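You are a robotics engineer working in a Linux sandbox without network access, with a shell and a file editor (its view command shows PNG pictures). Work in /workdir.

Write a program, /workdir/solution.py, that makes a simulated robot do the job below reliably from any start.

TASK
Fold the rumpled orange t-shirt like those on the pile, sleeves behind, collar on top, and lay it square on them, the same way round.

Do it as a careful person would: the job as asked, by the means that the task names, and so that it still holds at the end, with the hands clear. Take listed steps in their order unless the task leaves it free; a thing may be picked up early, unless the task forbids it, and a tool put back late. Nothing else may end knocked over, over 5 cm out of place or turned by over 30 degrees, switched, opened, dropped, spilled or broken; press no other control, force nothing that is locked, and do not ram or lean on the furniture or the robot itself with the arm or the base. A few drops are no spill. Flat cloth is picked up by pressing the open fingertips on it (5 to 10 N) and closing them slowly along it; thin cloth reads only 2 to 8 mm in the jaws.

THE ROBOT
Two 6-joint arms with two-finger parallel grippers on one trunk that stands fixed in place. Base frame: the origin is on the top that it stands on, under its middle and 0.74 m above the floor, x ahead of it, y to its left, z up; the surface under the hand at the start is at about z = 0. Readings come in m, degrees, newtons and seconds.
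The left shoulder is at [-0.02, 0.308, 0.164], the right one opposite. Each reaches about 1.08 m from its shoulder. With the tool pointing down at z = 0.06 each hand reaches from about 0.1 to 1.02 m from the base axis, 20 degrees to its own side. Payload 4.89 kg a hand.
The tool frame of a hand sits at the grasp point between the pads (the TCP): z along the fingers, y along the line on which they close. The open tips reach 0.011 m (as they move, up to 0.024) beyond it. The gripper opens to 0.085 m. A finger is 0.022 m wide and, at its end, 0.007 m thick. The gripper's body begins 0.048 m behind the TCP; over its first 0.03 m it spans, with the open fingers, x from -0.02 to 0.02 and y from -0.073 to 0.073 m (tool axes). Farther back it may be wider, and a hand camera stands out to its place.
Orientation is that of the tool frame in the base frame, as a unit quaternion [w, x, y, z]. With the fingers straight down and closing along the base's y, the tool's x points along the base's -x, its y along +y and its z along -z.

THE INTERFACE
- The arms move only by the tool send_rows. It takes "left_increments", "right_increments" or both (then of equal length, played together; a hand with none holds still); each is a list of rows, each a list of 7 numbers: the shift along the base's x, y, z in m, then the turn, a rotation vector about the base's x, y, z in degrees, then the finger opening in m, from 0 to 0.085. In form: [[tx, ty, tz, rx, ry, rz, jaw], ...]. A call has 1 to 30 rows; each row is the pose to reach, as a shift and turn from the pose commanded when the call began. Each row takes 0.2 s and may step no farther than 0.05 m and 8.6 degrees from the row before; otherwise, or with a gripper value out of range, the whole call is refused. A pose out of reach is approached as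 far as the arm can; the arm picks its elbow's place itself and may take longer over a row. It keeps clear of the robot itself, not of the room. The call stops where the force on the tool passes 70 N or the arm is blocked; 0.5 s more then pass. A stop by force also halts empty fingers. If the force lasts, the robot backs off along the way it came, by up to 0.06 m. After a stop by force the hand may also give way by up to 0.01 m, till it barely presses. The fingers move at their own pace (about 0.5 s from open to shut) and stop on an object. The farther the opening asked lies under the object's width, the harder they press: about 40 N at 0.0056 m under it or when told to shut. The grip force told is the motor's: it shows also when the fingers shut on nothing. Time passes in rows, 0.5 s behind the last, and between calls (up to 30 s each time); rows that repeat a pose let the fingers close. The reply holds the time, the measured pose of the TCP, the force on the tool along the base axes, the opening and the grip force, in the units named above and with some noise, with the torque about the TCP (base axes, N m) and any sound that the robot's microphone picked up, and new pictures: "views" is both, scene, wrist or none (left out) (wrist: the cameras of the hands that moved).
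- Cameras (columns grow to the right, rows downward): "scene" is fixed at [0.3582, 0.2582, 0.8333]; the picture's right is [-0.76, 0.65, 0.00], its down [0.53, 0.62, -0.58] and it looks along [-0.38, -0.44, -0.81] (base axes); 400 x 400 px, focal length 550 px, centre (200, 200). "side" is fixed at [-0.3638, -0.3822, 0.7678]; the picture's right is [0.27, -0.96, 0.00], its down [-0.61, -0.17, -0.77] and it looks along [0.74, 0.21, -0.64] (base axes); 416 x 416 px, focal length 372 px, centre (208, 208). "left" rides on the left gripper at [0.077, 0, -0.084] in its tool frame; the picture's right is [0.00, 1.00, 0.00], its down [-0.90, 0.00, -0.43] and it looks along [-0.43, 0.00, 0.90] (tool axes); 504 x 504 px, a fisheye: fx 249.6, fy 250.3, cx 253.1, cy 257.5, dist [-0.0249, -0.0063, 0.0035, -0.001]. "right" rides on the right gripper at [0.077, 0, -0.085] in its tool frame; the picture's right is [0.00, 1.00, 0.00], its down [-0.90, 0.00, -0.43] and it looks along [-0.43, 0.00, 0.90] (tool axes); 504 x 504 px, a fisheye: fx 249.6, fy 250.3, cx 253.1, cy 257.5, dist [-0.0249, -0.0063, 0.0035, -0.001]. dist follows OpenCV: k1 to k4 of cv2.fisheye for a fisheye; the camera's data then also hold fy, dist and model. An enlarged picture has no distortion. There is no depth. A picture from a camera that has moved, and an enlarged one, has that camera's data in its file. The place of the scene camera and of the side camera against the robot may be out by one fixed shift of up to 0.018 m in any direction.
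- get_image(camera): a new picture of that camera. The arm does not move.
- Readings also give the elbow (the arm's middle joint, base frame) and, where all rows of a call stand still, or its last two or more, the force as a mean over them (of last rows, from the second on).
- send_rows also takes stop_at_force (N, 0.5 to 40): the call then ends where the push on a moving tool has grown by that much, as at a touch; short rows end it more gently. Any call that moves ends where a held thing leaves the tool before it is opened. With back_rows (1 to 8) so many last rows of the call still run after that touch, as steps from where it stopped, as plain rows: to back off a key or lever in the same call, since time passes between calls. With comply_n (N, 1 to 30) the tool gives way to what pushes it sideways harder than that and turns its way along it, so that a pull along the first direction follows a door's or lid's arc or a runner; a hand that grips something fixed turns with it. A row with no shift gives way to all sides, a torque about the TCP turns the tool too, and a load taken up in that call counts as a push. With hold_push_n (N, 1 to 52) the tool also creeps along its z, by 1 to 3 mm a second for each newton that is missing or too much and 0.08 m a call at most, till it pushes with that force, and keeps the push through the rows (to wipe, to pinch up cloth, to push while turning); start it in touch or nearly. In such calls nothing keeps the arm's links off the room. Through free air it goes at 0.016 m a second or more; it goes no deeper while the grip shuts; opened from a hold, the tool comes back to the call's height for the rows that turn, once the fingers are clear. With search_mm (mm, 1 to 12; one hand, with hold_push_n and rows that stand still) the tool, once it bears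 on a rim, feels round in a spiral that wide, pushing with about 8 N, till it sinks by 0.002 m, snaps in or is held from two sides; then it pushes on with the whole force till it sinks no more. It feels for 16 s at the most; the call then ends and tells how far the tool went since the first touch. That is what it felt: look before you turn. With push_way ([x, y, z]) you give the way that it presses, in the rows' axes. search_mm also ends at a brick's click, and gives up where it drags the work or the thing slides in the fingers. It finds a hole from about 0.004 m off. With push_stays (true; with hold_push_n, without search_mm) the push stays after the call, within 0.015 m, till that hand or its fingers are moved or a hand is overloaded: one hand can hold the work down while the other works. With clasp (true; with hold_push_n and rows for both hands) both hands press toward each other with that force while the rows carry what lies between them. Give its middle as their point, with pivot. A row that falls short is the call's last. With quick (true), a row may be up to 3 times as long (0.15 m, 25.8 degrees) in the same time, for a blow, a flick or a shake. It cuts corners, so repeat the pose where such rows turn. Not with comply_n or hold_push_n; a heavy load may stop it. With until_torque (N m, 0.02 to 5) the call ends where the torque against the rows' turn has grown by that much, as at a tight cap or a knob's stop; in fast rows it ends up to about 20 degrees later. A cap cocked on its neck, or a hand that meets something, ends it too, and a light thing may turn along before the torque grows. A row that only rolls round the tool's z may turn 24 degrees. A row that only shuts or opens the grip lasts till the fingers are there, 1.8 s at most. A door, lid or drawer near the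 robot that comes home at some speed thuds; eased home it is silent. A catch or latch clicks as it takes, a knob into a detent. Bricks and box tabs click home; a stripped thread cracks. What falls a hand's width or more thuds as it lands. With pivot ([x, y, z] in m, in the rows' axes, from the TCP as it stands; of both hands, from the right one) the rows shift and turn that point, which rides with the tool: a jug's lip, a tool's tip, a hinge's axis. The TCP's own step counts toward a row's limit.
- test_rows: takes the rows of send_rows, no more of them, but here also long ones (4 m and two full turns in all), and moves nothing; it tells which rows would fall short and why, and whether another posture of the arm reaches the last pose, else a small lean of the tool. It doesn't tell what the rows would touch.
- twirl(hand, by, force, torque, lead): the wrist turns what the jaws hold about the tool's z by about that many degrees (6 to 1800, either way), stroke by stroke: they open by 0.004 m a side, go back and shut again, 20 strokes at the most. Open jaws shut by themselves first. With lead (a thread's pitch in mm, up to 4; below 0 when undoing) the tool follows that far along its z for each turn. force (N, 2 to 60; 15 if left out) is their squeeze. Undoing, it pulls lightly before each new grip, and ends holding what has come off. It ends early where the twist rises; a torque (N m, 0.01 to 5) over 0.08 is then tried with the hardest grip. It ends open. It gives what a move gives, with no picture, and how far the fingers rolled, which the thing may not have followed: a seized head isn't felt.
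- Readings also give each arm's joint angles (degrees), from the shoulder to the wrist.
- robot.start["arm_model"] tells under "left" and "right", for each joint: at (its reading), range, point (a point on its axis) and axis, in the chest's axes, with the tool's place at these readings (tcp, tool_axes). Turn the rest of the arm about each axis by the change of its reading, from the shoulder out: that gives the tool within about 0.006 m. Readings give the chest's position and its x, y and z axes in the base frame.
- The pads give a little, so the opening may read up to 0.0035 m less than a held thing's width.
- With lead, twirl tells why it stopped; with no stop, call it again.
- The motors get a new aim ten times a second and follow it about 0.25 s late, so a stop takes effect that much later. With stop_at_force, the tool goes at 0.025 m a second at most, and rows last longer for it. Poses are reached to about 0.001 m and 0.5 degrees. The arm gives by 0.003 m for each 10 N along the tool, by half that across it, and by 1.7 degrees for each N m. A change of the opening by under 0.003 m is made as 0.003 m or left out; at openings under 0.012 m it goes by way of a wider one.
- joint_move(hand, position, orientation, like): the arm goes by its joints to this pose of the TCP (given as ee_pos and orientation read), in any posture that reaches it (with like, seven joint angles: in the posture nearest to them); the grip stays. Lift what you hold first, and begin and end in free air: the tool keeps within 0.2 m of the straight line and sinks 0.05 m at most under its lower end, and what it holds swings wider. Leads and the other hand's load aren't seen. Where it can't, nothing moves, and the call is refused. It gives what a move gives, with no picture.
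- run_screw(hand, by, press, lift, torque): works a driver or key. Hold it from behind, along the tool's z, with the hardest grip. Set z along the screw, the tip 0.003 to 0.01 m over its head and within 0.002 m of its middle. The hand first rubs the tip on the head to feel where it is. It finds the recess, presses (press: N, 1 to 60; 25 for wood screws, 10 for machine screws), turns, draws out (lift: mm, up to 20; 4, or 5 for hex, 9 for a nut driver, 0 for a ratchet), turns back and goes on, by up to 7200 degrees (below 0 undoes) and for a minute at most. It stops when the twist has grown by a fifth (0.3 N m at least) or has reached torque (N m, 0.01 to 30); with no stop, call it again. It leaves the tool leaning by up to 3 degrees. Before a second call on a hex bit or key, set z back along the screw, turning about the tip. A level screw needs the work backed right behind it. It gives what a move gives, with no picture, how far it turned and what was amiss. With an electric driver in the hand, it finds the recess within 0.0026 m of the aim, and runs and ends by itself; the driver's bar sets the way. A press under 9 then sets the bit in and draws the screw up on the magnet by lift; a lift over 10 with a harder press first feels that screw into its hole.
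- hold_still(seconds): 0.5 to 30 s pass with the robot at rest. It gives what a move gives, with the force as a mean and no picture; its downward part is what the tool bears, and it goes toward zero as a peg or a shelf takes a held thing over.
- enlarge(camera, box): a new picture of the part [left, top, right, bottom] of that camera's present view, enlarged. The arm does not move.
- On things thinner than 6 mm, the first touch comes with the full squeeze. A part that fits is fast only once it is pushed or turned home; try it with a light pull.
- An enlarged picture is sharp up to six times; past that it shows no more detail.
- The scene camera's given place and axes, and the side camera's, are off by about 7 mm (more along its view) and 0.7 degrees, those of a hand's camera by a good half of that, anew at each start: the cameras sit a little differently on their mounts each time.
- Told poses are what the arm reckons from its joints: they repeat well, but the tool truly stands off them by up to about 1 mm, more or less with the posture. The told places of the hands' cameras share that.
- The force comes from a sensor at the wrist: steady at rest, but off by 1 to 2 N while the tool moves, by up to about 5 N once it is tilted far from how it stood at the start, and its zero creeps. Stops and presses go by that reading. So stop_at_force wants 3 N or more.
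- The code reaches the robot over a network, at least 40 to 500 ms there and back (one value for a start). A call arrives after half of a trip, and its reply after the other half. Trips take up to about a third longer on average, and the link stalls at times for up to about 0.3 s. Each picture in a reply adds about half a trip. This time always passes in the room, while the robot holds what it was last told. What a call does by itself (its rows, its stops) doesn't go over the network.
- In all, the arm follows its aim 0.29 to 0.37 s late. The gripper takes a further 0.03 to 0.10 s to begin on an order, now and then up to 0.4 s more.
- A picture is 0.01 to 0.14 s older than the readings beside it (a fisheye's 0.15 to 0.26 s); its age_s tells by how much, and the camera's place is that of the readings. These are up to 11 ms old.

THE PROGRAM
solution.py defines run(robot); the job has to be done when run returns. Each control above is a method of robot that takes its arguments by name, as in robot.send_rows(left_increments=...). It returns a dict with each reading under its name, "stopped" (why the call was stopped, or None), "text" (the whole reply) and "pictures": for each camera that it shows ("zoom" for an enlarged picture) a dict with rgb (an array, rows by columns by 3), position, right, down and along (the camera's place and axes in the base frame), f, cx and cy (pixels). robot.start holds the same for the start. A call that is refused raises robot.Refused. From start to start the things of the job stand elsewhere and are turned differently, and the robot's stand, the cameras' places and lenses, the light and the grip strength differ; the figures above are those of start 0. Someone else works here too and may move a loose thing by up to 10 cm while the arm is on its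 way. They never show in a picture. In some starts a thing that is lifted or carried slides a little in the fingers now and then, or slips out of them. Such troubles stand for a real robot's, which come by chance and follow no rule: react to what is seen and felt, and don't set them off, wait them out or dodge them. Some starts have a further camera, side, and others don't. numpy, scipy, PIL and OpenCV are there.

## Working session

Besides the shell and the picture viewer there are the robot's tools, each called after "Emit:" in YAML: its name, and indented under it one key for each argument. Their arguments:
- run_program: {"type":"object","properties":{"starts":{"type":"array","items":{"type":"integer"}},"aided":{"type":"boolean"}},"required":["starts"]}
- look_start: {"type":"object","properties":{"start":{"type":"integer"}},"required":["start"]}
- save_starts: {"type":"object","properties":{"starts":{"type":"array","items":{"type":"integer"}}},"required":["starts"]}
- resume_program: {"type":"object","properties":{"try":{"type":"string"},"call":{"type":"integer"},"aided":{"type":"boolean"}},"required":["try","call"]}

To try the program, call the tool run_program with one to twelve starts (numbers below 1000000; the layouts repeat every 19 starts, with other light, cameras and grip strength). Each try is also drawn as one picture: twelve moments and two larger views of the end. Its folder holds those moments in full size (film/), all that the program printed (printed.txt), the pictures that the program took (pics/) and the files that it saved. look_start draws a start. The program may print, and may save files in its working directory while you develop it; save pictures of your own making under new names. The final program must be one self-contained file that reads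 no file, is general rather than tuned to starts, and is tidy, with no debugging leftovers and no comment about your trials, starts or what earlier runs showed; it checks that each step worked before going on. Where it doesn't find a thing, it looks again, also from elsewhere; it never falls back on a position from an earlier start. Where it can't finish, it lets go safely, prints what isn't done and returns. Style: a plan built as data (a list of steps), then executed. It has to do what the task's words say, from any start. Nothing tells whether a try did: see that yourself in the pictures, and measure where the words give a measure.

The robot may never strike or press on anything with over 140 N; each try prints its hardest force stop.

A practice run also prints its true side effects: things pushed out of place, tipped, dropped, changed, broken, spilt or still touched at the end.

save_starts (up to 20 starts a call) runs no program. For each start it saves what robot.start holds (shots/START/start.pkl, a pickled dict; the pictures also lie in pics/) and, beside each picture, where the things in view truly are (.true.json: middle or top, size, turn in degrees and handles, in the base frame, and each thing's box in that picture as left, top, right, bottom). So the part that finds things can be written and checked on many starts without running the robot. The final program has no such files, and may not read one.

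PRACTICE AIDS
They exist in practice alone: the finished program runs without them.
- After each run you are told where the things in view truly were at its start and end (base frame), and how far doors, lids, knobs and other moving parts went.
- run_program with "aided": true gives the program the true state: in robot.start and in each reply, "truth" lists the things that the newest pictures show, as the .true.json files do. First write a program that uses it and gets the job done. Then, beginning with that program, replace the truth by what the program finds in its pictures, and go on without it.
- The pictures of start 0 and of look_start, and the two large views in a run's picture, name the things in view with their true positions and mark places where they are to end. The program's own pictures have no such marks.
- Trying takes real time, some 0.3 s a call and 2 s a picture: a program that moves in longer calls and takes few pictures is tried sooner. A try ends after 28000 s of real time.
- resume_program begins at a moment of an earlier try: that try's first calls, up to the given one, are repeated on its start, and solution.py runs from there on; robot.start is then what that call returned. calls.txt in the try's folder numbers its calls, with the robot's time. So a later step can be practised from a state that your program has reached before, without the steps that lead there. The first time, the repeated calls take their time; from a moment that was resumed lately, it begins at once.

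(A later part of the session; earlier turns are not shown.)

```bash
cd /workdir; cat src/c_move.py
```

```text
# ---------------------------------------------------------------- moving

ROW_TIME, ROW_TURN, ROWS_A_CALL = 0.2, 8.0, 30
SPEED = 0.22
NODE_SPACING = 0.08
LEANS = np.array([(a, b) for a in range(-48, 49, 8) for b in range(-48, 49, 8) if np.hypot(a, b) <= 51], float)
PINCH_OPENING, PINCH_FORCE, HOVER = 0.04, 6.0, 0.07
PUSH_OPENING, PUSH_LEVEL = 0.068, -0.0045      # jaws this wide are shorter: the level puts their tips just over the table
FINGER_HALF, RUN_UP, OVER_PILE = 0.011, 0.025, 0.11
WIDE_OPEN, THINNEST_CLOTH = 0.085, 0.001


@dataclass
class Way:
    """A pose on a hand's way. Where yaw or jaw is None it stays as it is; where lean is None it is planned."""
    tip: np.ndarray
    yaw: float = None
    lean: np.ndarray = None
    jaw: float = None
    liked: tuple = (0.0, 0.0)
    speed: float = SPEED


@dataclass
class Pinch:
    """Where to take the cloth: the jaws close along the heading across, give or take slack.

    later holds the ways that the hand will go with the cloth, their yaw counted from that of the pinch.
    """
    spot: np.ndarray
    across: float
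    slack: float = 20
    height: float = 0.004
    later: list = ()
    liked: tuple = (0.0, 0.0)
    opening: float = PINCH_OPENING
    tilt: tuple = (0.0, 0.0)


class Arms:
    """Moves both arms, leaning the tools so that the links keep clear of each other and of the room."""

    def __init__(self, robot):
        self.robot = robot
        self.reading = robot.start
        self.room = Room()
        self.jaw = {hand: min(WIDE_OPEN, robot.start[hand + "_width"]) for hand in HANDS}
        self.holding = {}

    def rotation(self, hand):
        w, x, y, z = self.reading[hand + "_orientation"]
        return Rotation.from_quat([x, y, z, w])

    def pose(self, hand):
        rotation = self.rotation(hand)
        fingers = rotation.apply(UP)
        lean = fingers[:2] / max(np.hypot(*fingers[:2]), 1e-9) * np.degrees(np.arccos(min(1.0, -fingers[2])))
        yaw = heading((attitude(0, lean)[0] * attitude(0, [0, 0])[0].inv()).inv().apply(rotation.apply([-1, 0, 0])))
        tip = np.array(self.reading[hand + "_ee_pos"]) + TIP * fingers
        swing = arm_shape(hand, tip[None], [yaw], [lean])[2][0]
        return Way(tip, nearest_turn(yaw, swing), lean, self.jaw[hand])

    def tip(self, hand):
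        return self.pose(hand).tip

    def nodes(self, ways, starts):
        """Cuts the hands' ways into equally many short legs."""
        nodes = {hand: [starts[hand]] for hand in HANDS}
        for k in range(max(len(way) for way in ways.values())):
            goals = {}
            for hand in HANDS:
                last = nodes[hand][-1]
                goal = ways[hand][k] if k < len(ways.get(hand, ())) else last
                goals[hand] = replace(goal, yaw=last.yaw if goal.yaw is None else goal.yaw,
                                      jaw=last.jaw if goal.jaw is None else goal.jaw)
            lasts = {hand: nodes[hand][-1] for hand in HANDS}
            legs = max(1, *(int(np.ceil(max(np.linalg.norm(goals[h].tip - lasts[h].tip) / NODE_SPACING,
                                            abs(goals[h].yaw - lasts[h].yaw) / 35))) for h in HANDS))
            for hand in HANDS:
                last, goal = lasts[hand], goals[hand]
                for share in np.arange(1, legs + 1) / legs:
                    nodes[hand].append(replace(goal, tip=last.tip + share * (goal.tip - last.tip),
                                               yaw=last.yaw + share * (goal.yaw - last.yaw),
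                                               jaw=last.jaw + share * (goal.jaw - last.jaw),
                                               lean=goal.lean if share == 1 or goal.lean is last.lean else None))
        return nodes

    def best_leans(self, hand, nodes, others):
        """The smoothest leans that keep the hand's nodes clear, with their cost and the least clearance."""
        choices = [LEANS if node.lean is None else np.atleast_2d(node.lean) for node in nodes]
        which = np.repeat(np.arange(len(nodes)), [len(choice) for choice in choices])
        leans = np.vstack(choices)
        other = arm_shape(HANDS[hand == "left"], np.array([n.tip for n in others]), np.array([n.yaw for n in others]),
                          np.array([n.liked if n.lean is None else np.atleast_2d(n.lean)[0] for n in others]))[0]
        margin = self.room.clearance(hand, np.array([n.tip for n in nodes])[which],
                                     np.array([n.yaw for n in nodes])[which], leans, other[which])
        cost = (((leans - np.array([n.liked for n in nodes])[which]) / 20) ** 2).sum(1) \
            + (np.maximum(0.02 - margin, 0) / 0.008) ** 2 + (np.maximum(-margin, 0) / 0.002) ** 2
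        total, back = cost[which == 0], []
        for k in range(1, len(nodes)):
            step = total[:, None] + (((choices[k - 1][:, None] - choices[k]) / 12) ** 2).sum(2)
            back.append(step.argmin(0))
            total = step.min(0) + cost[which == k]
        picks = [total.argmin()]
        for pointers in reversed(back):
            picks.insert(0, pointers[picks[0]])
        planned = [replace(node, lean=choice[pick]) for node, choice, pick in zip(nodes, choices, picks)]
        return planned, total.min(), min(margin[which == k][pick] for k, pick in enumerate(picks))

    def plan(self, ways, starts=None):
        nodes = self.nodes(ways, starts or {hand: self.pose(hand) for hand in HANDS})
        planned, least = dict(nodes), {}
        for hand in list(ways) * len(ways):
            if least.get(hand, -1) < 0.005:
                planned[hand], _, least[hand] = self.best_leans(hand, nodes[hand], planned[HANDS[hand == "left"]])
        return {hand: planned[hand] for hand in ways}, min(least.values())

    def move(self, ways, **options):
        """Takes the hands along their ways together."""
        planned, least = self.plan(ways)
        if least < -0.02:
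            raise Setback("there is no clear way for the arms")
        times = [0.0]
        for k in range(1, len(next(iter(planned.values())))):
            legs = [(nodes[k - 1], nodes[k]) for nodes in planned.values()]
            turns = [np.hypot(b.yaw - a.yaw, np.linalg.norm(b.lean - a.lean)) * 1.05 for a, b in legs]
            lengths = [(np.linalg.norm(b.tip - a.tip) + TIP * np.radians(np.linalg.norm(b.lean - a.lean))) / b.speed
                       for a, b in legs]
            times.append(times[-1] + max(0.1, *lengths, max(turns) / ROW_TURN * ROW_TIME))
        moments = np.linspace(0, times[-1], int(np.ceil(times[-1] / ROW_TIME - 1e-6)) + 1)[1:]
        rows = {}
        for hand, nodes in planned.items():
            table = np.array([[*n.tip, n.yaw, *n.lean, n.jaw] for n in nodes])
            rows[hand] = np.stack([np.interp(moments, times, column) for column in table.T], 1)
        return self.play(rows, **options)

    def play(self, rows, **options):
        """Sends rows of tip, yaw, lean and jaw, and checks that the hands got there and still hold their cloth."""
        origin = {hand: (np.array(self.reading[hand + "_ee_pos"]), self.rotation(hand)) for hand in rows}
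        for first in range(0, len(next(iter(rows.values()))), ROWS_A_CALL):
            increments = {}
            for hand, table in rows.items():
                part = table[first:first + ROWS_A_CALL]
                turns = attitude(part[:, 3], part[:, 4:6])
                places = part[:, :3] - TIP * turns.apply(UP)
                increments[hand + "_increments"] = np.c_[places - origin[hand][0],
                                                         (turns * origin[hand][1].inv()).as_rotvec(degrees=True),
                                                         np.clip(part[:, 6], 0, WIDE_OPEN)].tolist()
                origin[hand], self.jaw[hand] = (places[-1], turns[-1]), part[-1, 6]
            self.reading = self.robot.send_rows(views="none", **increments, **options)
            if "leant on" in self.reading["text"]:
                self.room.caution += 0.01
                raise Setback("an arm touched something")
            short = max(np.linalg.norm(origin[hand][0] - self.reading[hand + "_ee_pos"]) for hand in rows)
            if short > 0.012 and not options:
                raise Setback("an arm stopped short: " + str(self.reading["stopped"] or "out of reach"))
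        return self.reading

    def on_the_spot(self, hands, lifts, jaw=None):
        """Rows that only lift the hands from where they are."""
        poses = {hand: self.pose(hand) for hand in hands}
        return {hand: np.array([[*pose.tip + lift * UP, pose.yaw, *pose.lean, pose.jaw if jaw is None else jaw]
                                for lift in lifts]) for hand, pose in poses.items()}

    def free_way(self, hand, goal):
        """A way through the air to the goal: up, round the arm's own base, and down."""
        start = self.pose(hand)
        base = base_of(hand)
        a, b = start.tip[:2] - base, goal.tip[:2] - base
        if np.linalg.norm(a - b) < 0.02:
            return [goal]
        floor = 0.14 if np.linalg.norm(a - b) > 0.1 else min(start.tip[2], goal.tip[2]) + 0.04
        ways = []
        for share in (0.1, 0.5, 0.9):
            spot = a + share * (b - a)
            spot *= max(1, min(0.27, max(np.linalg.norm(a), np.linalg.norm(b)) + 0.05 * (share == 0.5)) / np.linalg.norm(spot)) \
                if share == 0.5 else 1
            ways.append(Way(at(base + spot, max(floor, start.tip[2] + share * (goal.tip[2] - start.tip[2]))),
                            start.yaw + share * (goal.yaw - start.yaw), jaw=goal.jaw, liked=goal.liked, speed=0.24))
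        return ways + [goal]

    def travel(self, goals):
        """Brings empty hands to their goals, together where that is safe, else one after the other."""
        ways = {hand: self.free_way(hand, goal) for hand, goal in goals.items()}
        if len(ways) == 1 or self.plan(ways)[1] > -0.003:
            return self.move(ways)
        for hand in sorted(ways, key=lambda h: -self.plan({h: ways[h]})[1]):
            self.move({hand: ways[hand]})

    def choose_pinches(self, pinches):
        """For each pinch the pose that suits it and the ways after it best."""
        starts = {hand: self.pose(hand) for hand in HANDS}
        for hand, pinch in pinches.items():
            starts[hand] = Way(at(pinch.spot, pinch.height), pinch.across - 90, np.array(pinch.liked), 0.0)
        chosen = {}
        for hand, pinch in pinches.items():
            swing = arm_shape(hand, starts[hand].tip[None], [0.0], [[0, 0]])[2][0]
            options = []
            for off in np.linspace(-pinch.slack, pinch.slack, 2 * int(pinch.slack // 25) + 3):
                for flip in (-90, 90):
                    yaw = nearest_turn(pinch.across + flip + off, swing)
                    first = replace(starts[hand], yaw=yaw, liked=pinch.liked,
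                                    lean=np.outer(np.arange(-32, 33, 8), toward(yaw)) + pinch.tilt)
                    ways = {h: [replace(way, yaw=(yaw if h == hand else starts[h].yaw) + (way.yaw or 0))
                                for way in p.later] or [first if h == hand else starts[h]] for h, p in pinches.items()}
                    nodes = self.nodes(ways, {**starts, hand: first})
                    keep = np.unique(np.linspace(0, len(nodes[hand]) - 1, 6).round().astype(int))
                    planned, cost, _ = self.best_leans(hand, *([nodes[h][k] for k in keep]
                                                               for h in (hand, HANDS[hand == "left"])))
                    effort = abs(yaw - self.pose(hand).yaw) / 120 + 2 * (off / max(pinch.slack, 1)) ** 2
                    options.append((cost + effort, planned[0]))
            starts[hand] = chosen[hand] = min(options, key=lambda option: option[0])[1]
        return chosen

    def pinch(self, pinches, force=PINCH_FORCE, rows=3):
        """Presses the open fingertips on the cloth and closes them."""
        poses = self.choose_pinches(pinches)
        ways = {}
        for hand, pose in poses.items():
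            low = replace(pose, tip=pose.tip + 0.004 * UP, jaw=pinches[hand].opening, speed=0.15)
            hover = replace(low, tip=pose.tip + HOVER * UP, lean=None, liked=tuple(pose.lean), speed=SPEED)
            ways[hand] = self.free_way(hand, hover) + [low]
        if len(ways) == 1 or self.plan(ways)[1] > -0.003:
            self.move(ways)
        else:
            for hand in sorted(ways, key=lambda h: -self.plan({h: ways[h]})[1]):
                self.move({hand: ways[hand]})
        self.play(self.on_the_spot(poses, [0] * rows), hold_push_n=force, push_way=[0, 0, -1])
        self.play(self.on_the_spot(poses, [0.0005], jaw=0.0))
        self.holding.update({hand: pose.yaw for hand, pose in poses.items()})
        self.check_grips()

    def check_grips(self):
        for hand in self.holding:
            if self.reading[hand + "_width"] < THINNEST_CLOTH:
                raise Setback(f"the {hand} hand holds no cloth")

    def carry(self, ways):
        """Moves hands that hold cloth; the ways' yaws count from those of the pinches."""
        self.move({hand: [replace(w, yaw=None if w.yaw is None else self.holding[hand] + w.yaw) for w in way]
                   for hand, way in ways.items()})
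        self.check_grips()

    def lower(self):
        """Brings hands that hold cloth straight down, to where it can be let go without a fall."""
        tips = {hand: self.tip(hand) for hand in self.holding}
        self.move({hand: [Way(at(tip, min(tip[2], 0.03 + self.room.height_at(tip[:2]))))] for hand, tip in tips.items()})

    def let_go(self, opening=PINCH_OPENING, sweep=(0.0, 0.0)):
        """Opens the jaws and draws them off the cloth, first along the level sweep and then up."""
        hands, self.holding = list(self.holding), {}
        self.play(self.on_the_spot(hands, [0.0005], jaw=opening))
        poses = {hand: self.pose(hand) for hand in hands}
        self.move({hand: [Way(pose.tip + at(0.7 * np.array(sweep), 0.012), liked=tuple(pose.lean), speed=0.12),
                          Way(pose.tip + at(sweep, 0.07), liked=tuple(pose.lean / 2))] for hand, pose in poses.items()})

    def pushing_pose(self, hand, touch, facing, shift):
        """The best pose for both open fingertips to push low on a side, leaning so that they go first, and its cost.

        Close to its own base the arm gains room by touching off the middle and by leaning a little sideways.
        """
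        ahead, left, other = toward(facing), toward(facing + 90), self.pose(HANDS[hand == "left"])
        outward = left * np.sign(left @ (touch - base_of(hand)))
        swing = arm_shape(hand, at(touch + shift / 2, 0)[None], [0.0], [[0, 0]])[2][0]
        flip, forward, aside, off = np.array(list(product((0, 180), (8, 11, 14, 18), (0, 3), (0, 0.012, 0.022, 0.03)))).T
        yaws, leans = nearest_turn(facing + flip, swing), np.outer(forward, ahead) - np.outer(aside, outward)
        rise = np.radians(FINGER_HALF * forward + (PUSH_OPENING / 2 + 0.007) * aside)
        tips = np.c_[touch - FINGER_HALF * ahead + np.outer(off, outward), rise + PUSH_LEVEL]
        track = np.linspace(at(-RUN_UP * ahead, 0), at(shift, 0), 10)
        track = np.vstack([track, track[[0, -1]] + OVER_PILE * UP])
        others = arm_shape(HANDS[hand == "left"], other.tip[None], [other.yaw], [other.lean])[0]
        margins = self.room.clearance(hand, (tips[:, None] + track).reshape(-1, 3), np.repeat(yaws, len(track)),
                                      np.repeat(leans, len(track), 0), np.repeat(others, len(tips) * len(track), 0))
        margins = margins.reshape(len(tips), -1).min(1)
        costs = (np.maximum(0.006 - margins, 0) / 0.003) ** 2 + (np.maximum(2 * rise - 0.006, 0) / 0.001) ** 2 \
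            + (off / 0.015) ** 2 + ((forward - 20) / 8) ** 2 + np.abs(yaws - self.pose(hand).yaw) / 360
        best = costs.argmin()
        self.push_note = (forward[best], aside[best], off[best], flip[best], margins[best].round(3))  # DEV
        return Way(tips[best], yaws[best], leans[best], PUSH_OPENING), costs[best]

    def slide(self, hand, touch, facing, shift):
        """Pushes a thing by the shift, touching its side at touch."""
        pose, _ = self.pushing_pose(hand, touch, facing, shift)
        print("   push", round(facing), "off", round(nearest_turn(heading(shift) - facing, 0)), np.linalg.norm(shift).round(3), *self.push_note)  # DEV
        back, forth = at(-RUN_UP * toward(facing), 0), at(shift, 0)
        ways = [replace(pose, tip=pose.tip + offset, speed=speed) for offset, speed in (
            (back + OVER_PILE * UP, SPEED), (back + 0.02 * UP, 0.18), (back, 0.08), (0, 0.06), (forth, 0.1),
            (forth + back + 0.005 * UP, 0.06), (forth + back + OVER_PILE * UP, SPEED))]
        self.move({hand: self.free_way(hand, ways[0]) + ways[1:]})
```

```bash
cd /workdir; cat src/d_see.py
```

```text
# ---------------------------------------------------------------- seeing

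CELL = 0.002
GRID = np.stack(np.meshgrid(np.arange(-0.14, 0.8, CELL), np.arange(-1.05, 0.3, CELL), indexing="ij"), -1)
CLOTH_HEIGHT, PILE_HEIGHT = 0.005, 0.062
HALF_BODY, SHIRT_LENGTH = 0.161, 0.42
NECKLINE = np.array([(0.0, -0.016), (0.025, -0.013), (0.043, -0.006), (0.054, -0.001), (0.064, -0.011), (0.085, -0.022)])


def pixels(picture, points):
    """Where points of the room lie in a picture."""
    x, y, z = ((points - np.asarray(picture["position"])) @ np.asarray(picture[axis]) for axis in ("right", "down", "along"))
    angle = np.arctan2(np.hypot(x, y), z)
    if picture.get("model") == "fisheye":
        radius = angle * np.polyval([*picture["dist"][::-1], 1], angle ** 2)
    else:
        radius = np.tan(np.minimum(angle, 1.2))
    scale = np.where(angle < 1.2, radius, 100) / np.maximum(np.hypot(x, y), 1e-9)
    return np.stack([picture["cx"] + picture["f"] * scale * x, picture["cy"] + picture.get("fy", picture["f"]) * scale * y], -1)


def disc(radius):
    cells = int(round(radius / CELL))
    return cv2.getStructuringElement(cv2.MORPH_ELLIPSE, (2 * cells + 1, 2 * cells + 1))


def grown(mask, radius):
    """The mask widened by the radius, or narrowed where that is negative."""
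    return (cv2.dilate if radius > 0 else cv2.erode)(mask.astype(np.uint8), disc(abs(radius))) > 0


def sample(image, points):
    cells = (np.asarray(points) - GRID[0, 0]) / CELL
    return ndimage.map_coordinates(image, np.moveaxis(np.atleast_2d(cells), -1, 0), order=1, mode="nearest")


@dataclass
class Frame:
    """A place and a direction on the table: v runs along the direction, u to its right."""
    origin: np.ndarray
    turn: float

    @property
    def axes(self):
        return np.array([toward(self.turn - 90), toward(self.turn)])

    def world(self, uv):
        return self.origin + np.asarray(uv, float) @ self.axes

    def local(self, xy):
        return (np.asarray(xy) - self.origin) @ self.axes.T


@dataclass
class Slab(Frame):
    """A rectangle about its middle, with its width and length."""
    size: np.ndarray = None


class TopView:
    """A picture laid flat on a level at the given height."""

    def __init__(self, picture, height):
        self.camera, self.height = np.asarray(picture["position"]), height
        places = pixels(picture, np.dstack([GRID, np.full(GRID.shape[:2], height)])).astype(np.float32)
        self.rgb = cv2.remap(picture["rgb"].astype(np.float32), places, None, cv2.INTER_LINEAR)
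        smooth = cv2.GaussianBlur(self.rgb, (0, 0), 0.7)
        self.light = smooth.sum(2) + 1
        red, green, blue = np.moveaxis(smooth, 2, 0) / self.light
        self.redness = red - green
        self.purple = (blue - green > 0.04) & (self.redness > 0.04) & (self.light > 90)
        hue = np.degrees(np.arctan2(np.sqrt(3) * (green - blue), 2 * red - green - blue))
        vivid = (red - blue > 0.27) & (hue > 10) & (hue < 45) & (self.light > 70)
        self.orange = np.zeros_like(vivid)
        if vivid.any():
            core = grown(grown(vivid & (hue < np.median(hue[vivid]) + 7), -0.004), 0.01)
            self.orange = core & (self.redness > 0.42 * np.median(self.redness[vivid])) & (self.light > 30)

    def shade(self, slab, top):
        """The cells that a block on the table hides from the camera."""
        corners = slab.world(np.array([(-1, -1), (-1, 1), (1, 1), (1, -1)]) * (slab.size / 2 + 0.02))
        cast = [self.camera[:2] + (corners - self.camera[:2]) * (self.camera[2] - self.height) / (self.camera[2] - z)
                for z in (0, top)]
        hull = cv2.convexHull(((np.vstack(cast) - GRID[0, 0]) / CELL)[:, ::-1].round().astype(np.int32))
        return cv2.fillConvexPoly(np.zeros(GRID.shape[:2], np.uint8), hull, 1) > 0

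    def patches(self, pile=None):
        """The orange things in view, the largest first, leaving out the pile."""
        mask = self.orange if pile is None else self.orange & ~self.shade(pile, PILE_HEIGHT)
        labels, count = ndimage.label(ndimage.binary_fill_holes(mask | self.purple & grown(mask, 0.008)))
        areas = np.bincount(labels.ravel())[1:] * CELL ** 2
        return [Patch(self, labels == k + 1) for k in np.argsort(-areas) if areas[k] > 0.008]

    def wall(self):
        """How far ahead the table ends at the wall, or None."""
        rows = GRID[:, 0, 0] > 0.4
        lit = np.where(self.light > 90, self.redness, np.nan)[rows][:, (GRID[0, :, 1] > -0.85) & (GRID[0, :, 1] < -0.1)]
        profile = np.ma.median(np.ma.masked_invalid(lit), axis=1).filled(0)
        rise = ndimage.gaussian_filter1d(profile, 1.5, order=1) / CELL
        return GRID[rows, 0, 0][rise.argmax()] if rise.max() > 1 else None

    def clear_until(self, near, far):
        """How far to the left the table is bare, or bears only the shirt, in a band of distances ahead."""
        band = (GRID[..., 0] > near) & (GRID[..., 0] < far)
        table = band & (np.abs(GRID[..., 1] + 0.15) < 0.15) & ~self.orange
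        light, greyish = self.light / np.median(self.light[table]), self.redness > np.median(self.redness[table]) + 0.02
        thing = ((light < 0.53) | greyish & (light > 0.75)) & ~grown(ndimage.binary_fill_holes(self.orange), 0.025)
        taken = grown(band & thing & (GRID[..., 1] > -0.15), -0.006)
        return GRID[taken, 1].min() - 0.006 if taken.any() else GRID[0, -1, 1]


class Patch:
    """One orange thing in a top view."""

    def __init__(self, view, mask):
        self.view, self.mask = view, mask
        self.points = GRID[mask]
        self.area, self.middle = len(self.points) * CELL ** 2, self.points.mean(0)
        inside, outside = ndimage.distance_transform_edt(mask), ndimage.distance_transform_edt(~mask)
        self.depth = ndimage.gaussian_filter((inside - outside + 0.5 - mask) * CELL, 0.8)
        contour = max(cv2.findContours(mask.astype(np.uint8), cv2.RETR_EXTERNAL, cv2.CHAIN_APPROX_NONE)[0], key=len)
        self.outline = GRID[contour[:, 0, 1], contour[:, 0, 0]]
        self.whole = (sample(ndimage.minimum_filter(view.light, 7), self.outline) < 20).mean() < 0.03
        self.printed = GRID[view.purple & mask]
        self.face_up = len(self.printed) * CELL ** 2 > 5e-5

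    def corners(self, reach=0.04):
        """The outline's corners as (place, angle, outward heading), the sharpest first."""
        kernel = disc(reach) / disc(reach).sum()
        angles = 360 * sample(cv2.filter2D(self.mask.astype(np.float32), -1, kernel), self.outline)
        found = []
        for k in np.argsort(angles):
            place = self.outline[k]
            if angles[k] < 150 and all(np.linalg.norm(place - other[0]) > reach for other in found):
                near = self.points[np.linalg.norm(self.points - place, axis=1) < reach]
                found.append((place, angles[k], heading(place - near.mean(0))))
        return found

    def slab(self, turn=None):
        """The rectangle that the patch fills, turned its long way or about as given, and how well it fills it."""
        def bounds(angle):
            return np.percentile(Frame(self.middle, angle).local(self.points[::3]), [0.7, 99.3], axis=0)
        angles = np.arange(0, 90.0) if turn is None else turn + np.arange(-25, 25, 0.5)
        areas = ndimage.gaussian_filter1d([np.ptp(bounds(angle), axis=0).prod() for angle in angles], 2, mode="nearest")
        best = angles[areas.argmin()]
        if turn is None and np.diff(np.ptp(bounds(best), axis=0))[0] < 0:
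            best += 90
        frame, ends = Frame(self.middle, best), bounds(best)
        size = np.ptp(ends, axis=0) + 0.005
        return Slab(frame.world(ends.mean(0)), best, size), self.area / size.prod()

    def folded(self):
        """As a folded shirt, turned toward its collar: the print lies nearer the fold. None if it is no such thing."""
        slab, fill = self.slab()
        if fill < 0.87 or not self.face_up or not 1.1 < slab.size[1] / slab.size[0] < 1.45:
            return None
        return replace(slab, turn=nearest_turn(slab.turn + 180 * (slab.local(self.printed.mean(0))[1] > 0), 0))

    def outermost(self, frame, side, low, high):
        """The outermost point on one side of the frame's axis between two lengths along it."""
        uv = frame.local(self.outline)
        uv = uv[(uv[:, 1] >= low) & (uv[:, 1] <= high)]
        if not len(uv):
            raise Setback("the shirt is not where it should be")
        return uv[side * uv[:, 0] > (side * uv[:, 0]).max() - 0.004].mean(0) + [side * 0.002, 0]

    def hem(self, guess=None):
        """Two neighbouring corners with a straight edge of a hem's length between them, as a Slab pointing up the shirt."""
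        options = []
        for (a, angle_a, _), (b, angle_b, _) in combinations(self.corners(0.03), 2):
            width = np.linalg.norm(a - b)
            frame = Slab((a + b) / 2, heading(b - a) + 90, np.array([width, 0]))
            if frame.local(self.middle)[1] < 0:
                frame.turn += 180
            crooked = np.abs(sample(self.depth, np.linspace(a, b, 20))).mean()
            body = sample(self.depth, frame.world([(u * width, v) for u in (-0.4, 0, 0.4) for v in (0.03, 0.07)])).min()
            if 0.24 < width < 0.35 and crooked < 0.012 and body > 0:
                doubt = crooked / 0.004 + abs(width - 0.31) / 0.03 + (abs(angle_a - 95) + abs(angle_b - 95)) / 30
                options.append((doubt + (0 if guess is None else abs(nearest_turn(frame.turn, guess) - guess) / 20), frame))
        return min(options, key=lambda option: option[0])[1] if options else None

    def neck(self, guess):
        """Fits the neckline to the outline near the guess: the place between its two points, and the misfit."""
        us = np.linspace(-0.075, 0.075, 51)
        line = np.c_[us, np.interp(np.abs(us), *NECKLINE.T)]
        top = guess.local(self.outline)[:, 1].max()

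        def misses(x):
            return np.r_[sample(self.depth, Frame(x[:2], x[2]).world(line)), (x[2] - guess.turn) / 4000]

        fits = [least_squares(misses, [*guess.world([shift, top]), guess.turn], x_scale=[1, 1, 500], loss="soft_l1", f_scale=0.002)
                for shift in np.arange(-0.04, 0.05, 0.02)]
        best = min(fits, key=lambda fit: fit.cost)
        return best.x[:2], np.abs(best.fun).mean()

    def reach(self, frame, axis, sign, low, high):
        """How far the outline lies along one of the frame's axes, in the mean over a band of the other."""
        uv = frame.local(self.outline)
        band = uv[(uv[:, 1 - axis] >= low) & (uv[:, 1 - axis] <= high), axis]
        if not len(band):
            raise Setback("the shirt is not where it should be")
        return np.median(band[sign * band > sign * (band.max() + band.min()) / 2 - 1e-6]) + sign * CELL / 2
```

```bash
cd /workdir; cat src/e_job.py
```

```text
# ---------------------------------------------------------------- the job

AXIS = 103.0                  # the heading from hem to neck at which both hands reach all of the spread shirt
LEVEL = np.zeros(2)
CAMERA_OFFSET = 0.077
BEND = 0.009                  # the cloth that a fold's rounding takes
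PILE_MARGIN = 0.008           # the pile is met this far outside its top's outline
PILE_SLANT = 0.008            # its lowest shirt lies this much farther toward the collars than its top one
SPRING = 0.009                # each side fold opens by about this much when the folded shirt is carried


def by_hand(*pinches):
    """Shares one or two pinches out between the hands."""
    if len(pinches) == 1:
        return {"left" if pinches[0].spot[1] > -0.3 else "right": pinches[0]}
    return dict(zip(HANDS, sorted(pinches, key=lambda pinch: -pinch.spot @ toward(55))))


def arc(start, end, rise, landing, lean, twist=0.0):
    """The ways that roll a pinched edge over from start to end, the fingers at last pointing back at the fold."""
    back = unit(start - end)
    return [Way(at(start + (end - start) * (1 - np.cos(t)) / 2, 0.01 + (landing - 0.01) * t / np.pi + rise * np.sin(t)),
                twist * t / np.pi, liked=tuple(back * lean * min(1, t / 2.5)), speed=0.16) for t in np.radians([40, 75, 110, 145, 180])]


class Job:
    """What is known of the table, and the steps that work on it."""

    def __init__(self, robot):
        self.robot, self.arms = robot, Arms(robot)
        self.camera_shift = {hand: np.zeros(3) for hand in HANDS}
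        self.pile = self.home = self.cloth = self.shirt = self.packet = self.top = self.neck_place = None
        self.variant = {}  # DEV

    # ---- looking

    def parked(self, hand):
        spot = (self.arms.room.wall - 0.26, 0.12, 0.3) if hand == "left" else (self.arms.room.wall - 0.22, -0.76, 0.22)
        return Way(np.array(spot), 0.0, LEVEL, WIDE_OPEN)

    def picture(self, hand):
        picture = self.robot.get_image(camera=hand)["pictures"][hand]
        return {**picture, "position": picture["position"] + self.arms.rotation(hand).apply(self.camera_shift[hand])}

    @staticmethod
    def above(spot, height=0.3, yaw=0.0):
        """The pose that puts a hand's camera over a spot."""
        return Way(at(spot + CAMERA_OFFSET * toward(yaw), height), yaw, None, WIDE_OPEN)

    def note_pile(self, pile):
        self.pile = pile
        self.arms.room.boxes["pile"] = (pile.origin, pile.turn - 90, np.array([*pile.size / 2 + PILE_MARGIN, PILE_HEIGHT]))

    def find_pile(self, spots):
        """Looks down on one spot after the other until the pile shows squarely under the camera."""
        spots = list(spots)
        for _ in range(len(spots) + 3):
            if not spots:
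                break
            spot = spots.pop(0)
            self.arms.travel({"right": self.above(spot, 0.28)})
            view = TopView(self.picture("right"), PILE_HEIGHT)
            for pile in filter(None, (patch.folded() for patch in view.patches() if patch.whole)):
                if self.packet is None or np.linalg.norm(pile.origin - self.packet.origin) > 0.1:
                    self.note_pile(pile)
                    if np.linalg.norm(pile.origin - spot) < 0.04:
                        return
                    spots.insert(0, pile.origin)
                    break
        raise Setback("the pile is not to be seen")

    def calibrate(self):
        """Sees the pile with the right camera turned two ways, and so finds how far it sits off its told place."""
        places, turns = [], []
        for yaw in (0.0, -160.0):
            self.arms.travel({"right": self.above(self.pile.origin, 0.36, yaw)})
            piles = [patch.folded() for patch in TopView(self.picture("right"), PILE_HEIGHT).patches()]
            places += [pile.origin for pile in piles if pile and np.linalg.norm(pile.origin - self.pile.origin) < 0.03]
            turns.append(self.arms.rotation("right").as_matrix()[:2, :2])
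        if len(places) == 2:
            self.camera_shift["right"][:2] += np.linalg.solve(turns[0] - turns[1], places[1] - places[0])

    def look(self, hand="right", spot=None):
        """Finds the shirt's outline from above; where it is cut off or missing, looks again from elsewhere."""
        wall = self.arms.room.wall
        spots = [np.array([wall - 0.3, -0.26]) if spot is None else spot, np.array([0.2, -0.12]), np.array([0.33, -0.5])]
        for _ in range(4):
            if not spots:
                break
            goals = {hand: self.above(spots.pop(0), 0.35)}
            other = HANDS[hand == "left"]
            if other not in self.arms.holding:
                goals[other] = self.parked(other)
            self.arms.travel(goals)
            patches = TopView(self.picture(hand), CLOTH_HEIGHT).patches(self.pile)
            if patches and (patches[0].whole or self.arms.holding):
                self.cloth = patches[0]
                return self.cloth
            if patches:
                spots.insert(0, patches[0].middle)
        raise Setback("the shirt is not to be seen")

    def survey(self):
        views = [TopView(self.robot.start["pictures"][hand], 0) for hand in HANDS]
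        walls = [wall for wall in (view.wall() for view in views) if wall is not None]
        room = self.arms.room
        room.wall = float(np.mean(walls)) + 0.003 if walls else 0.75
        self.arms.travel({"left": self.above((room.wall - 0.27, -0.04)), "right": self.above((0.14, -0.66), 0.28)})
        view = TopView(self.picture("left"), 0)
        for name, near, far, height in (("clutter", 0.39, 0.27, 0.145), ("tall clutter", 0.14, 0.0, 0.24)):
            edge = view.clear_until(room.wall - near, room.wall - max(far, 0.04))
            room.boxes[name] = (np.array([room.wall - (near + far) / 2, edge + 0.3]), 0, np.array([(near - far) / 2, 0.3, height]))
        self.neck_place = np.array([min(0.3, room.wall - 0.315), min(-0.015, room.boxes["clutter"][0][1] - 0.3 - 0.04)])
        self.find_pile(np.array([(0.14, -0.66), (0.35, -0.75), (0.35, -0.45)]))
        self.calibrate()

    # ---- spreading

    def drag_out(self, tip, out):
        """Lifts the shirt by a corner with the left hand and trails it out; returns the end that hung lowest."""
        arms = self.arms
        spot, across = tip - 0.033 * toward(out), out + 38
        landing, end = np.array([0.17, -0.11]), np.array([arms.room.wall - 0.07, -0.37])
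        drag = unit(end - landing)
        turn = nearest_turn(heading(drag) + 180 - across, 0)
        trail = [Way(at(spot, 0.18), 0), Way(at(landing - 0.02 * drag, 0.48), turn),
                 Way(at(landing + 0.03 * drag, 0.41), turn), Way(at(end, 0.05), turn)]
        arms.travel({"right": self.parked("right")})
        arms.pinch({"left": Pinch(spot, across, slack=1, later=trail)})
        arms.carry({"left": trail})
        cloth = self.look("right", np.array([0.2, -0.24]))
        return cloth.outline[np.linalg.norm(cloth.outline - end, axis=1).argmax()], turn, heading(drag)

    def shake_out(self):
        """Takes the shirt by two corners that lie far apart and lays it down stretched between them."""
        arms, wall = self.arms, self.arms.room.wall
        cloth = self.look("right", np.array([0.22, -0.17]))
        tip, _, out = max(cloth.corners(), key=lambda c: np.linalg.norm(c[0] - cloth.middle) - c[1] / 2500 + 0.03 * toward(45) @ toward(c[2]))
        out = heading(toward(out) + unit(tip - cloth.middle))
        for _ in range(3):
            far, turn, drag = self.drag_out(tip, out)
            end = arms.tip("left")[:2]
            print("   trail %.3f" % np.linalg.norm(far - end))  # DEV
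            if np.linalg.norm(far - end) > 0.33:
                break
            arms.let_go()
            tip, out = far, heading(far - end)
        else:
            raise Setback("the shirt does not come open")

        spot = far + 0.004 * unit(end - far)
        held, line = np.array([wall - 0.05, -0.27]), toward(15)
        raised = [Way(at(spot, 0.13), 0), Way(at(held - 0.4 * line, 0.36), 30, np.array([-26.0, 0]))]
        later = [Way(at(held - 0.43 * line, 0.33), 30), Way(at((wall - 0.52, -0.1), 0.02), 30)]
        arms.pinch({"right": Pinch(spot, drag + 127, later=raised + later)})
        arms.carry({"left": [Way(at(end, 0.13), turn), Way(at(held, 0.36), turn + 25)], "right": raised})
        pose = arms.pose("right")
        arms.play({"right": np.array([[*pose.tip - at(0.045 * line, 0), pose.yaw, *pose.lean, 0]])}, stop_at_force=3)
        span = np.linalg.norm(arms.tip("left") - arms.tip("right")) - 0.008
        frame = Frame(np.array([wall - 0.32, self.neck_place[1] - 0.03]), AXIS)
        ends = {"left": (held, frame.world((span / 2, 0))), "right": (held - span * line, frame.world((-span / 2, 0)))}
        arms.carry({hand: [Way(at(a + 0.1 * (b - a), 0.29)), Way(at(b, 0.12)), Way(at(b, 0.015))] for hand, (a, b) in ends.items()})
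        arms.let_go()
        self.look()

    def hem_shows(self):
        hem = self.cloth.hem(AXIS)
        return hem is not None and abs(nearest_turn(hem.turn - AXIS, 0)) < 50

    def take_and_lay(self, pinches, opening=PINCH_OPENING, sweep=(0.0, 0.0), **press):
        for idle in set(HANDS) - set(pinches):
            self.arms.travel({idle: self.parked(idle)})
        self.arms.pinch(pinches, **press)
        self.arms.carry({hand: pinch.later for hand, pinch in pinches.items()})
        self.arms.let_go(opening, sweep)

    def spread(self):
        """Lifts the shirt clear by its hem and lays it out at full length, its neck first."""
        hem = self.cloth.hem(AXIS)
        goal, turn = Frame(self.neck_place, AXIS), nearest_turn(AXIS - hem.turn, 0)
        pinches = []
        for side in (-1, 1):
            spot = hem.world((side * (hem.size[0] / 2 - 0.015), 0.008))
            u = side * min(0.134, hem.size[0] / 2 - 0.018)
            top = goal.world((u, -0.015))
            pinches.append(Pinch(spot, hem.turn - 90, slack=45, later=[
                Way(at(spot + (top - spot) / 4, 0.2), 0), Way(at(top, 0.45), turn),
                Way(at(goal.world((u, -0.035)), 0.42), turn, speed=0.1), Way(at(goal.world((u, -0.385)), 0.05), turn),
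                Way(at(goal.world((u, -0.425)), 0.012), turn, speed=0.15)]))
        self.take_and_lay(by_hand(*pinches))
        self.look()

    def measure(self, turn):
        """Finds the neck, and the hem's distance from it along the heading."""
        neck, misfit = self.cloth.neck(Frame(self.cloth.middle, turn))
        frame = Frame(neck, turn)
        self.shirt = Slab(neck, turn, np.array([2 * HALF_BODY, -self.cloth.reach(frame, 1, -1, -0.06, 0.06)]))
        return misfit < 0.002 and self.shirt.size[1] > SHIRT_LENGTH - 0.02

    def sides(self, low=-0.39, high=-0.24):
        return np.array([self.cloth.reach(self.shirt, 0, side, low, high) for side in (-1, 1)])

    def lies_flat(self):
        hem = self.cloth.hem(AXIS)
        if hem is None or self.cloth.face_up or not self.measure(hem.turn):
            return False
        self.measure(self.shirt.turn + np.degrees(self.sides().mean() / 0.315))
        return np.ptp(self.sides()) > 2 * HALF_BODY - 0.04

    # ---- folding

    @property
    def fold_line(self):
        return self.pile.size[0] / 2 - self.variant.get("spring", SPRING)

    def overhang(self, side, low, high):
        """How far the shirt lies beyond a side's fold line, at the most, between two lengths from the neck."""
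        return max(side * self.cloth.reach(self.shirt, 0, side, v, v + 0.02) for v in np.arange(low, high, 0.02)) - self.fold_line

    def fold_side(self, side):
        """Folds in what lies beyond one side's fold line: the hem's corner, the sleeve, or both at once."""
        shirt, cloth, line = self.shirt, self.cloth, self.fold_line
        takes = []
        if self.overhang(side, 0.015 - shirt.size[1], -0.3) > 0.02:
            u = cloth.reach(shirt, 0, side, 0.015 - shirt.size[1], 0.05 - shirt.size[1])
            takes.append((u, cloth.reach(shirt, 1, -1, *sorted((u - side * 0.055, u - side * 0.015))) + 0.016, 0.017))
        if not takes or self.overhang(side, -0.2, -0.05) > 0.02:
            takes.append((*cloth.outermost(shirt, side, -0.2 if takes else -0.3, -0.05), 0.026))
        pinches = []
        for u, v, landing in takes:
            flap = side * u - 0.023 - line
            spot, end = shirt.world((u - side * 0.008, v)), shirt.world((side * (line - flap + BEND), v))
            pinches.append(Pinch(spot, shirt.turn - 90, slack=40 if v < -0.3 else 20, opening=0.03,
                                 later=arc(spot, end, np.clip(0.55 * flap, 0.02, 0.06), landing, 48)))
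        self.take_and_lay(by_hand(*pinches), 0.03, -side * 0.03 * shirt.axes[0])
        self.look()

    def sides_folded(self, *sides):
        if self.shirt is None or self.cloth.face_up or not self.measure(self.shirt.turn):
            return False
        print("   reaches", [[round(1000 * side * self.cloth.reach(self.shirt, 0, side, v, v + 0.03)) for v in np.arange(-0.41, -0.05, 0.04)] for side in sides], "line %.3f length %.3f" % (self.fold_line, self.shirt.size[1]))  # DEV
        return max(self.overhang(side, 0.015 - self.shirt.size[1], -0.05) for side in sides) < 0.025

    def fold_up(self):
        """Folds the hem up to the shoulders."""
        self.measure(self.shirt.turn + np.degrees(self.sides(-0.41, -0.3).mean() / 0.355))
        shirt, line = self.shirt, -self.pile.size[1] - 0.002
        pinches = []
        for side, edge in zip((-1, 1), self.sides(-0.41, -0.37)):
            hem = self.cloth.reach(shirt, 1, -1, edge - side * 0.02 - 0.012, edge - side * 0.02 + 0.012)
            flap = line - hem - 0.028
            spot = shirt.world((edge - side * 0.013, hem + 0.014))
            end = shirt.world((edge - side * 0.016, line + flap - 1.5 * BEND))
            pinches.append(Pinch(spot, shirt.turn + side * 38, slack=4, height=0.007, opening=0.036,
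                                 later=arc(spot, end, 0.07, 0.028, 35, twist=-side * 70)))
        self.take_and_lay(by_hand(*pinches), 0.036, 0.025 * shirt.axes[1], rows=5)
        self.look(spot=shirt.world((0, -0.11)))

    def is_packet(self):
        if self.shirt is None:
            return False
        self.packet, fill = self.cloth.slab(self.shirt.turn)
        print("   packet", self.shirt.local(self.packet.origin).round(3), round(self.packet.turn - self.shirt.turn, 1), self.packet.size.round(3), round(fill, 2))  # DEV
        return fill > 0.8 and np.abs(self.packet.size - self.pile.size).max() < 0.04

    # ---- stacking

    def push(self, origin, facing, shift):
        """A push for the pile at origin: where the fingers touch so that they aim at its middle, their facing, the shift."""
        normal = self.home.axes @ toward(facing)
        depth = np.abs(normal) @ self.home.size / 2 - normal[1] * PILE_SLANT
        return origin - shift * depth / (shift @ toward(facing)), facing, shift

    def next_push(self, goal):
        """The first push of the easiest route to the goal: one nearly square to a side, or two on neighbouring sides."""
        origin, way = self.pile.origin, goal - self.pile.origin
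        facing = nearest_turn(self.home.turn, heading(way), 90)
        skew = nearest_turn(heading(way) - facing, 0)
        routes = [[(facing, way)]] if abs(skew) < 22 else []
        for sides in permutations((facing, facing + np.copysign(90, skew))):
            for skews in product(range(-21, 22, 7), repeat=2):
                directions = toward(np.add(sides, skews)).T
                lengths = np.linalg.solve(directions.T, way)
                if lengths.min() > 0:
                    routes.append(list(zip(sides, directions * lengths[:, None])))

        def cost(route):
            starts = (origin, origin + route[0][1])
            return sum(1 + self.arms.pushing_pose("right", *self.push(start, side, shift))[1]
                       + (nearest_turn(heading(shift) - side, 0) / 14) ** 2 for start, (side, shift) in zip(starts, route))

        return self.push(origin, *min(routes, key=cost)[0])

    def slide_pile(self, goal, tolerance, look):
        """Slides the pile to the goal by its lowest shirt, looking at it after each push."""
        self.arms.travel({"left": self.parked("left")})
        for _ in range(6):
            if np.linalg.norm(goal - self.pile.origin) < tolerance:
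                return
            del self.arms.room.boxes["pile"]
            push = self.next_push(goal)
            try:
                self.arms.slide("right", *push)
            finally:
                self.note_pile(replace(self.pile, origin=self.pile.origin + push[2]))
            look()

    @property
    def work_place(self):
        return np.array([min(0.385, self.arms.room.wall - 0.225 - 0.001 * max(0, self.home.turn)), self.neck_place[1] - 0.45])

    def look_at_pile(self):
        self.find_pile([self.pile.origin])

    def fetch_pile(self):
        """Slides the pile out to where both hands reach it."""
        self.look_at_pile()
        self.home = self.home or self.pile
        self.slide_pile(self.work_place, 0.02, self.look_at_pile)
        self.look(spot=self.packet.origin)

    def pile_at_hand(self):
        return np.linalg.norm(self.pile.origin - self.work_place) < 0.05 and self.is_packet()

    def stack(self):
        """Lifts the packet by the corners of its fold and lays it over the pile, collar up and collar first."""
        packet, pile = self.packet, self.pile
        length, turn = packet.size[1], nearest_turn(pile.turn + 180 - packet.turn, 0)
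        first, last = pile.size[1] / 2 + 0.038, 0.009 - pile.size[1] / 2
        pinches = []
        for side in (-1, 1):
            u = side * (packet.size[0] / 2 - self.variant.get('inset', 0.028))
            v = self.cloth.reach(packet, 1, -1, u - 0.01, u + 0.01) + 0.008
            lift = [Way(at(packet.world((u, v + length * share)), z), 0)
                    for share, z in ((0.12, 0.09), (0.5, 0.18), (0.9, length + 0.03), (0.9, length + PILE_HEIGHT + 0.035))]
            lay = [Way(at(pile.world((-u, first + (last - first) * share)), PILE_HEIGHT + z), turn, speed=speed)
                   for share, z, speed in ((0, length + 0.035, SPEED), (0.04, length, 0.1), (0.5, 0.55 * length, 0.1),
                                           (0.9, 0.04, 0.1), (1, 0.02, 0.1))]
            pinches.append(Pinch(packet.world((u, v)), packet.turn, slack=6, height=0.014, later=lift + lay))
        self.take_and_lay(by_hand(*pinches), 0.025, -0.008 * pile.axes[1], force=4, rows=5)
        self.look_at_stack()

    def look_at_stack(self):
        self.arms.travel({"left": self.parked("left"), "right": self.above(self.pile.origin, 0.28)})
        patches = TopView(self.picture("right"), PILE_HEIGHT + 0.015).patches()
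        if not patches:
            raise Setback("the pile is not to be seen")
        self.top = min(patches, key=lambda patch: np.linalg.norm(patch.middle - self.pile.origin))

    def lies_square(self):
        uv = self.pile.local(self.top.outline)
        print("   top", uv.min(0).round(3), uv.max(0).round(3), "pile", (self.pile.size / 2).round(3))  # DEV
        return True

    def return_pile(self):
        """Slides the pile back to where it stood, following it by the shirt that lies on it."""
        pile, before = self.pile, self.top.slab(self.pile.turn)[0]

        def follow():
            self.look_at_stack()
            after = self.top.slab(self.pile.turn)[0]
            self.note_pile(replace(pile, origin=after.world(before.local(pile.origin)), turn=pile.turn + after.turn - before.turn))

        self.slide_pile(self.home.origin, 0.015, follow)

    def pile_is_home(self):
        print("   home", (self.pile.origin - self.home.origin).round(3), round(self.pile.turn - self.home.turn))  # DEV
        return np.linalg.norm(self.pile.origin - self.home.origin) < 0.025

    def withdraw(self):
        """Opens the hands, gently where they hold cloth, and parks them."""
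        if self.arms.holding:
            self.arms.lower()
            self.arms.let_go()
        self.arms.travel({hand: self.parked(hand) for hand in HANDS})
```

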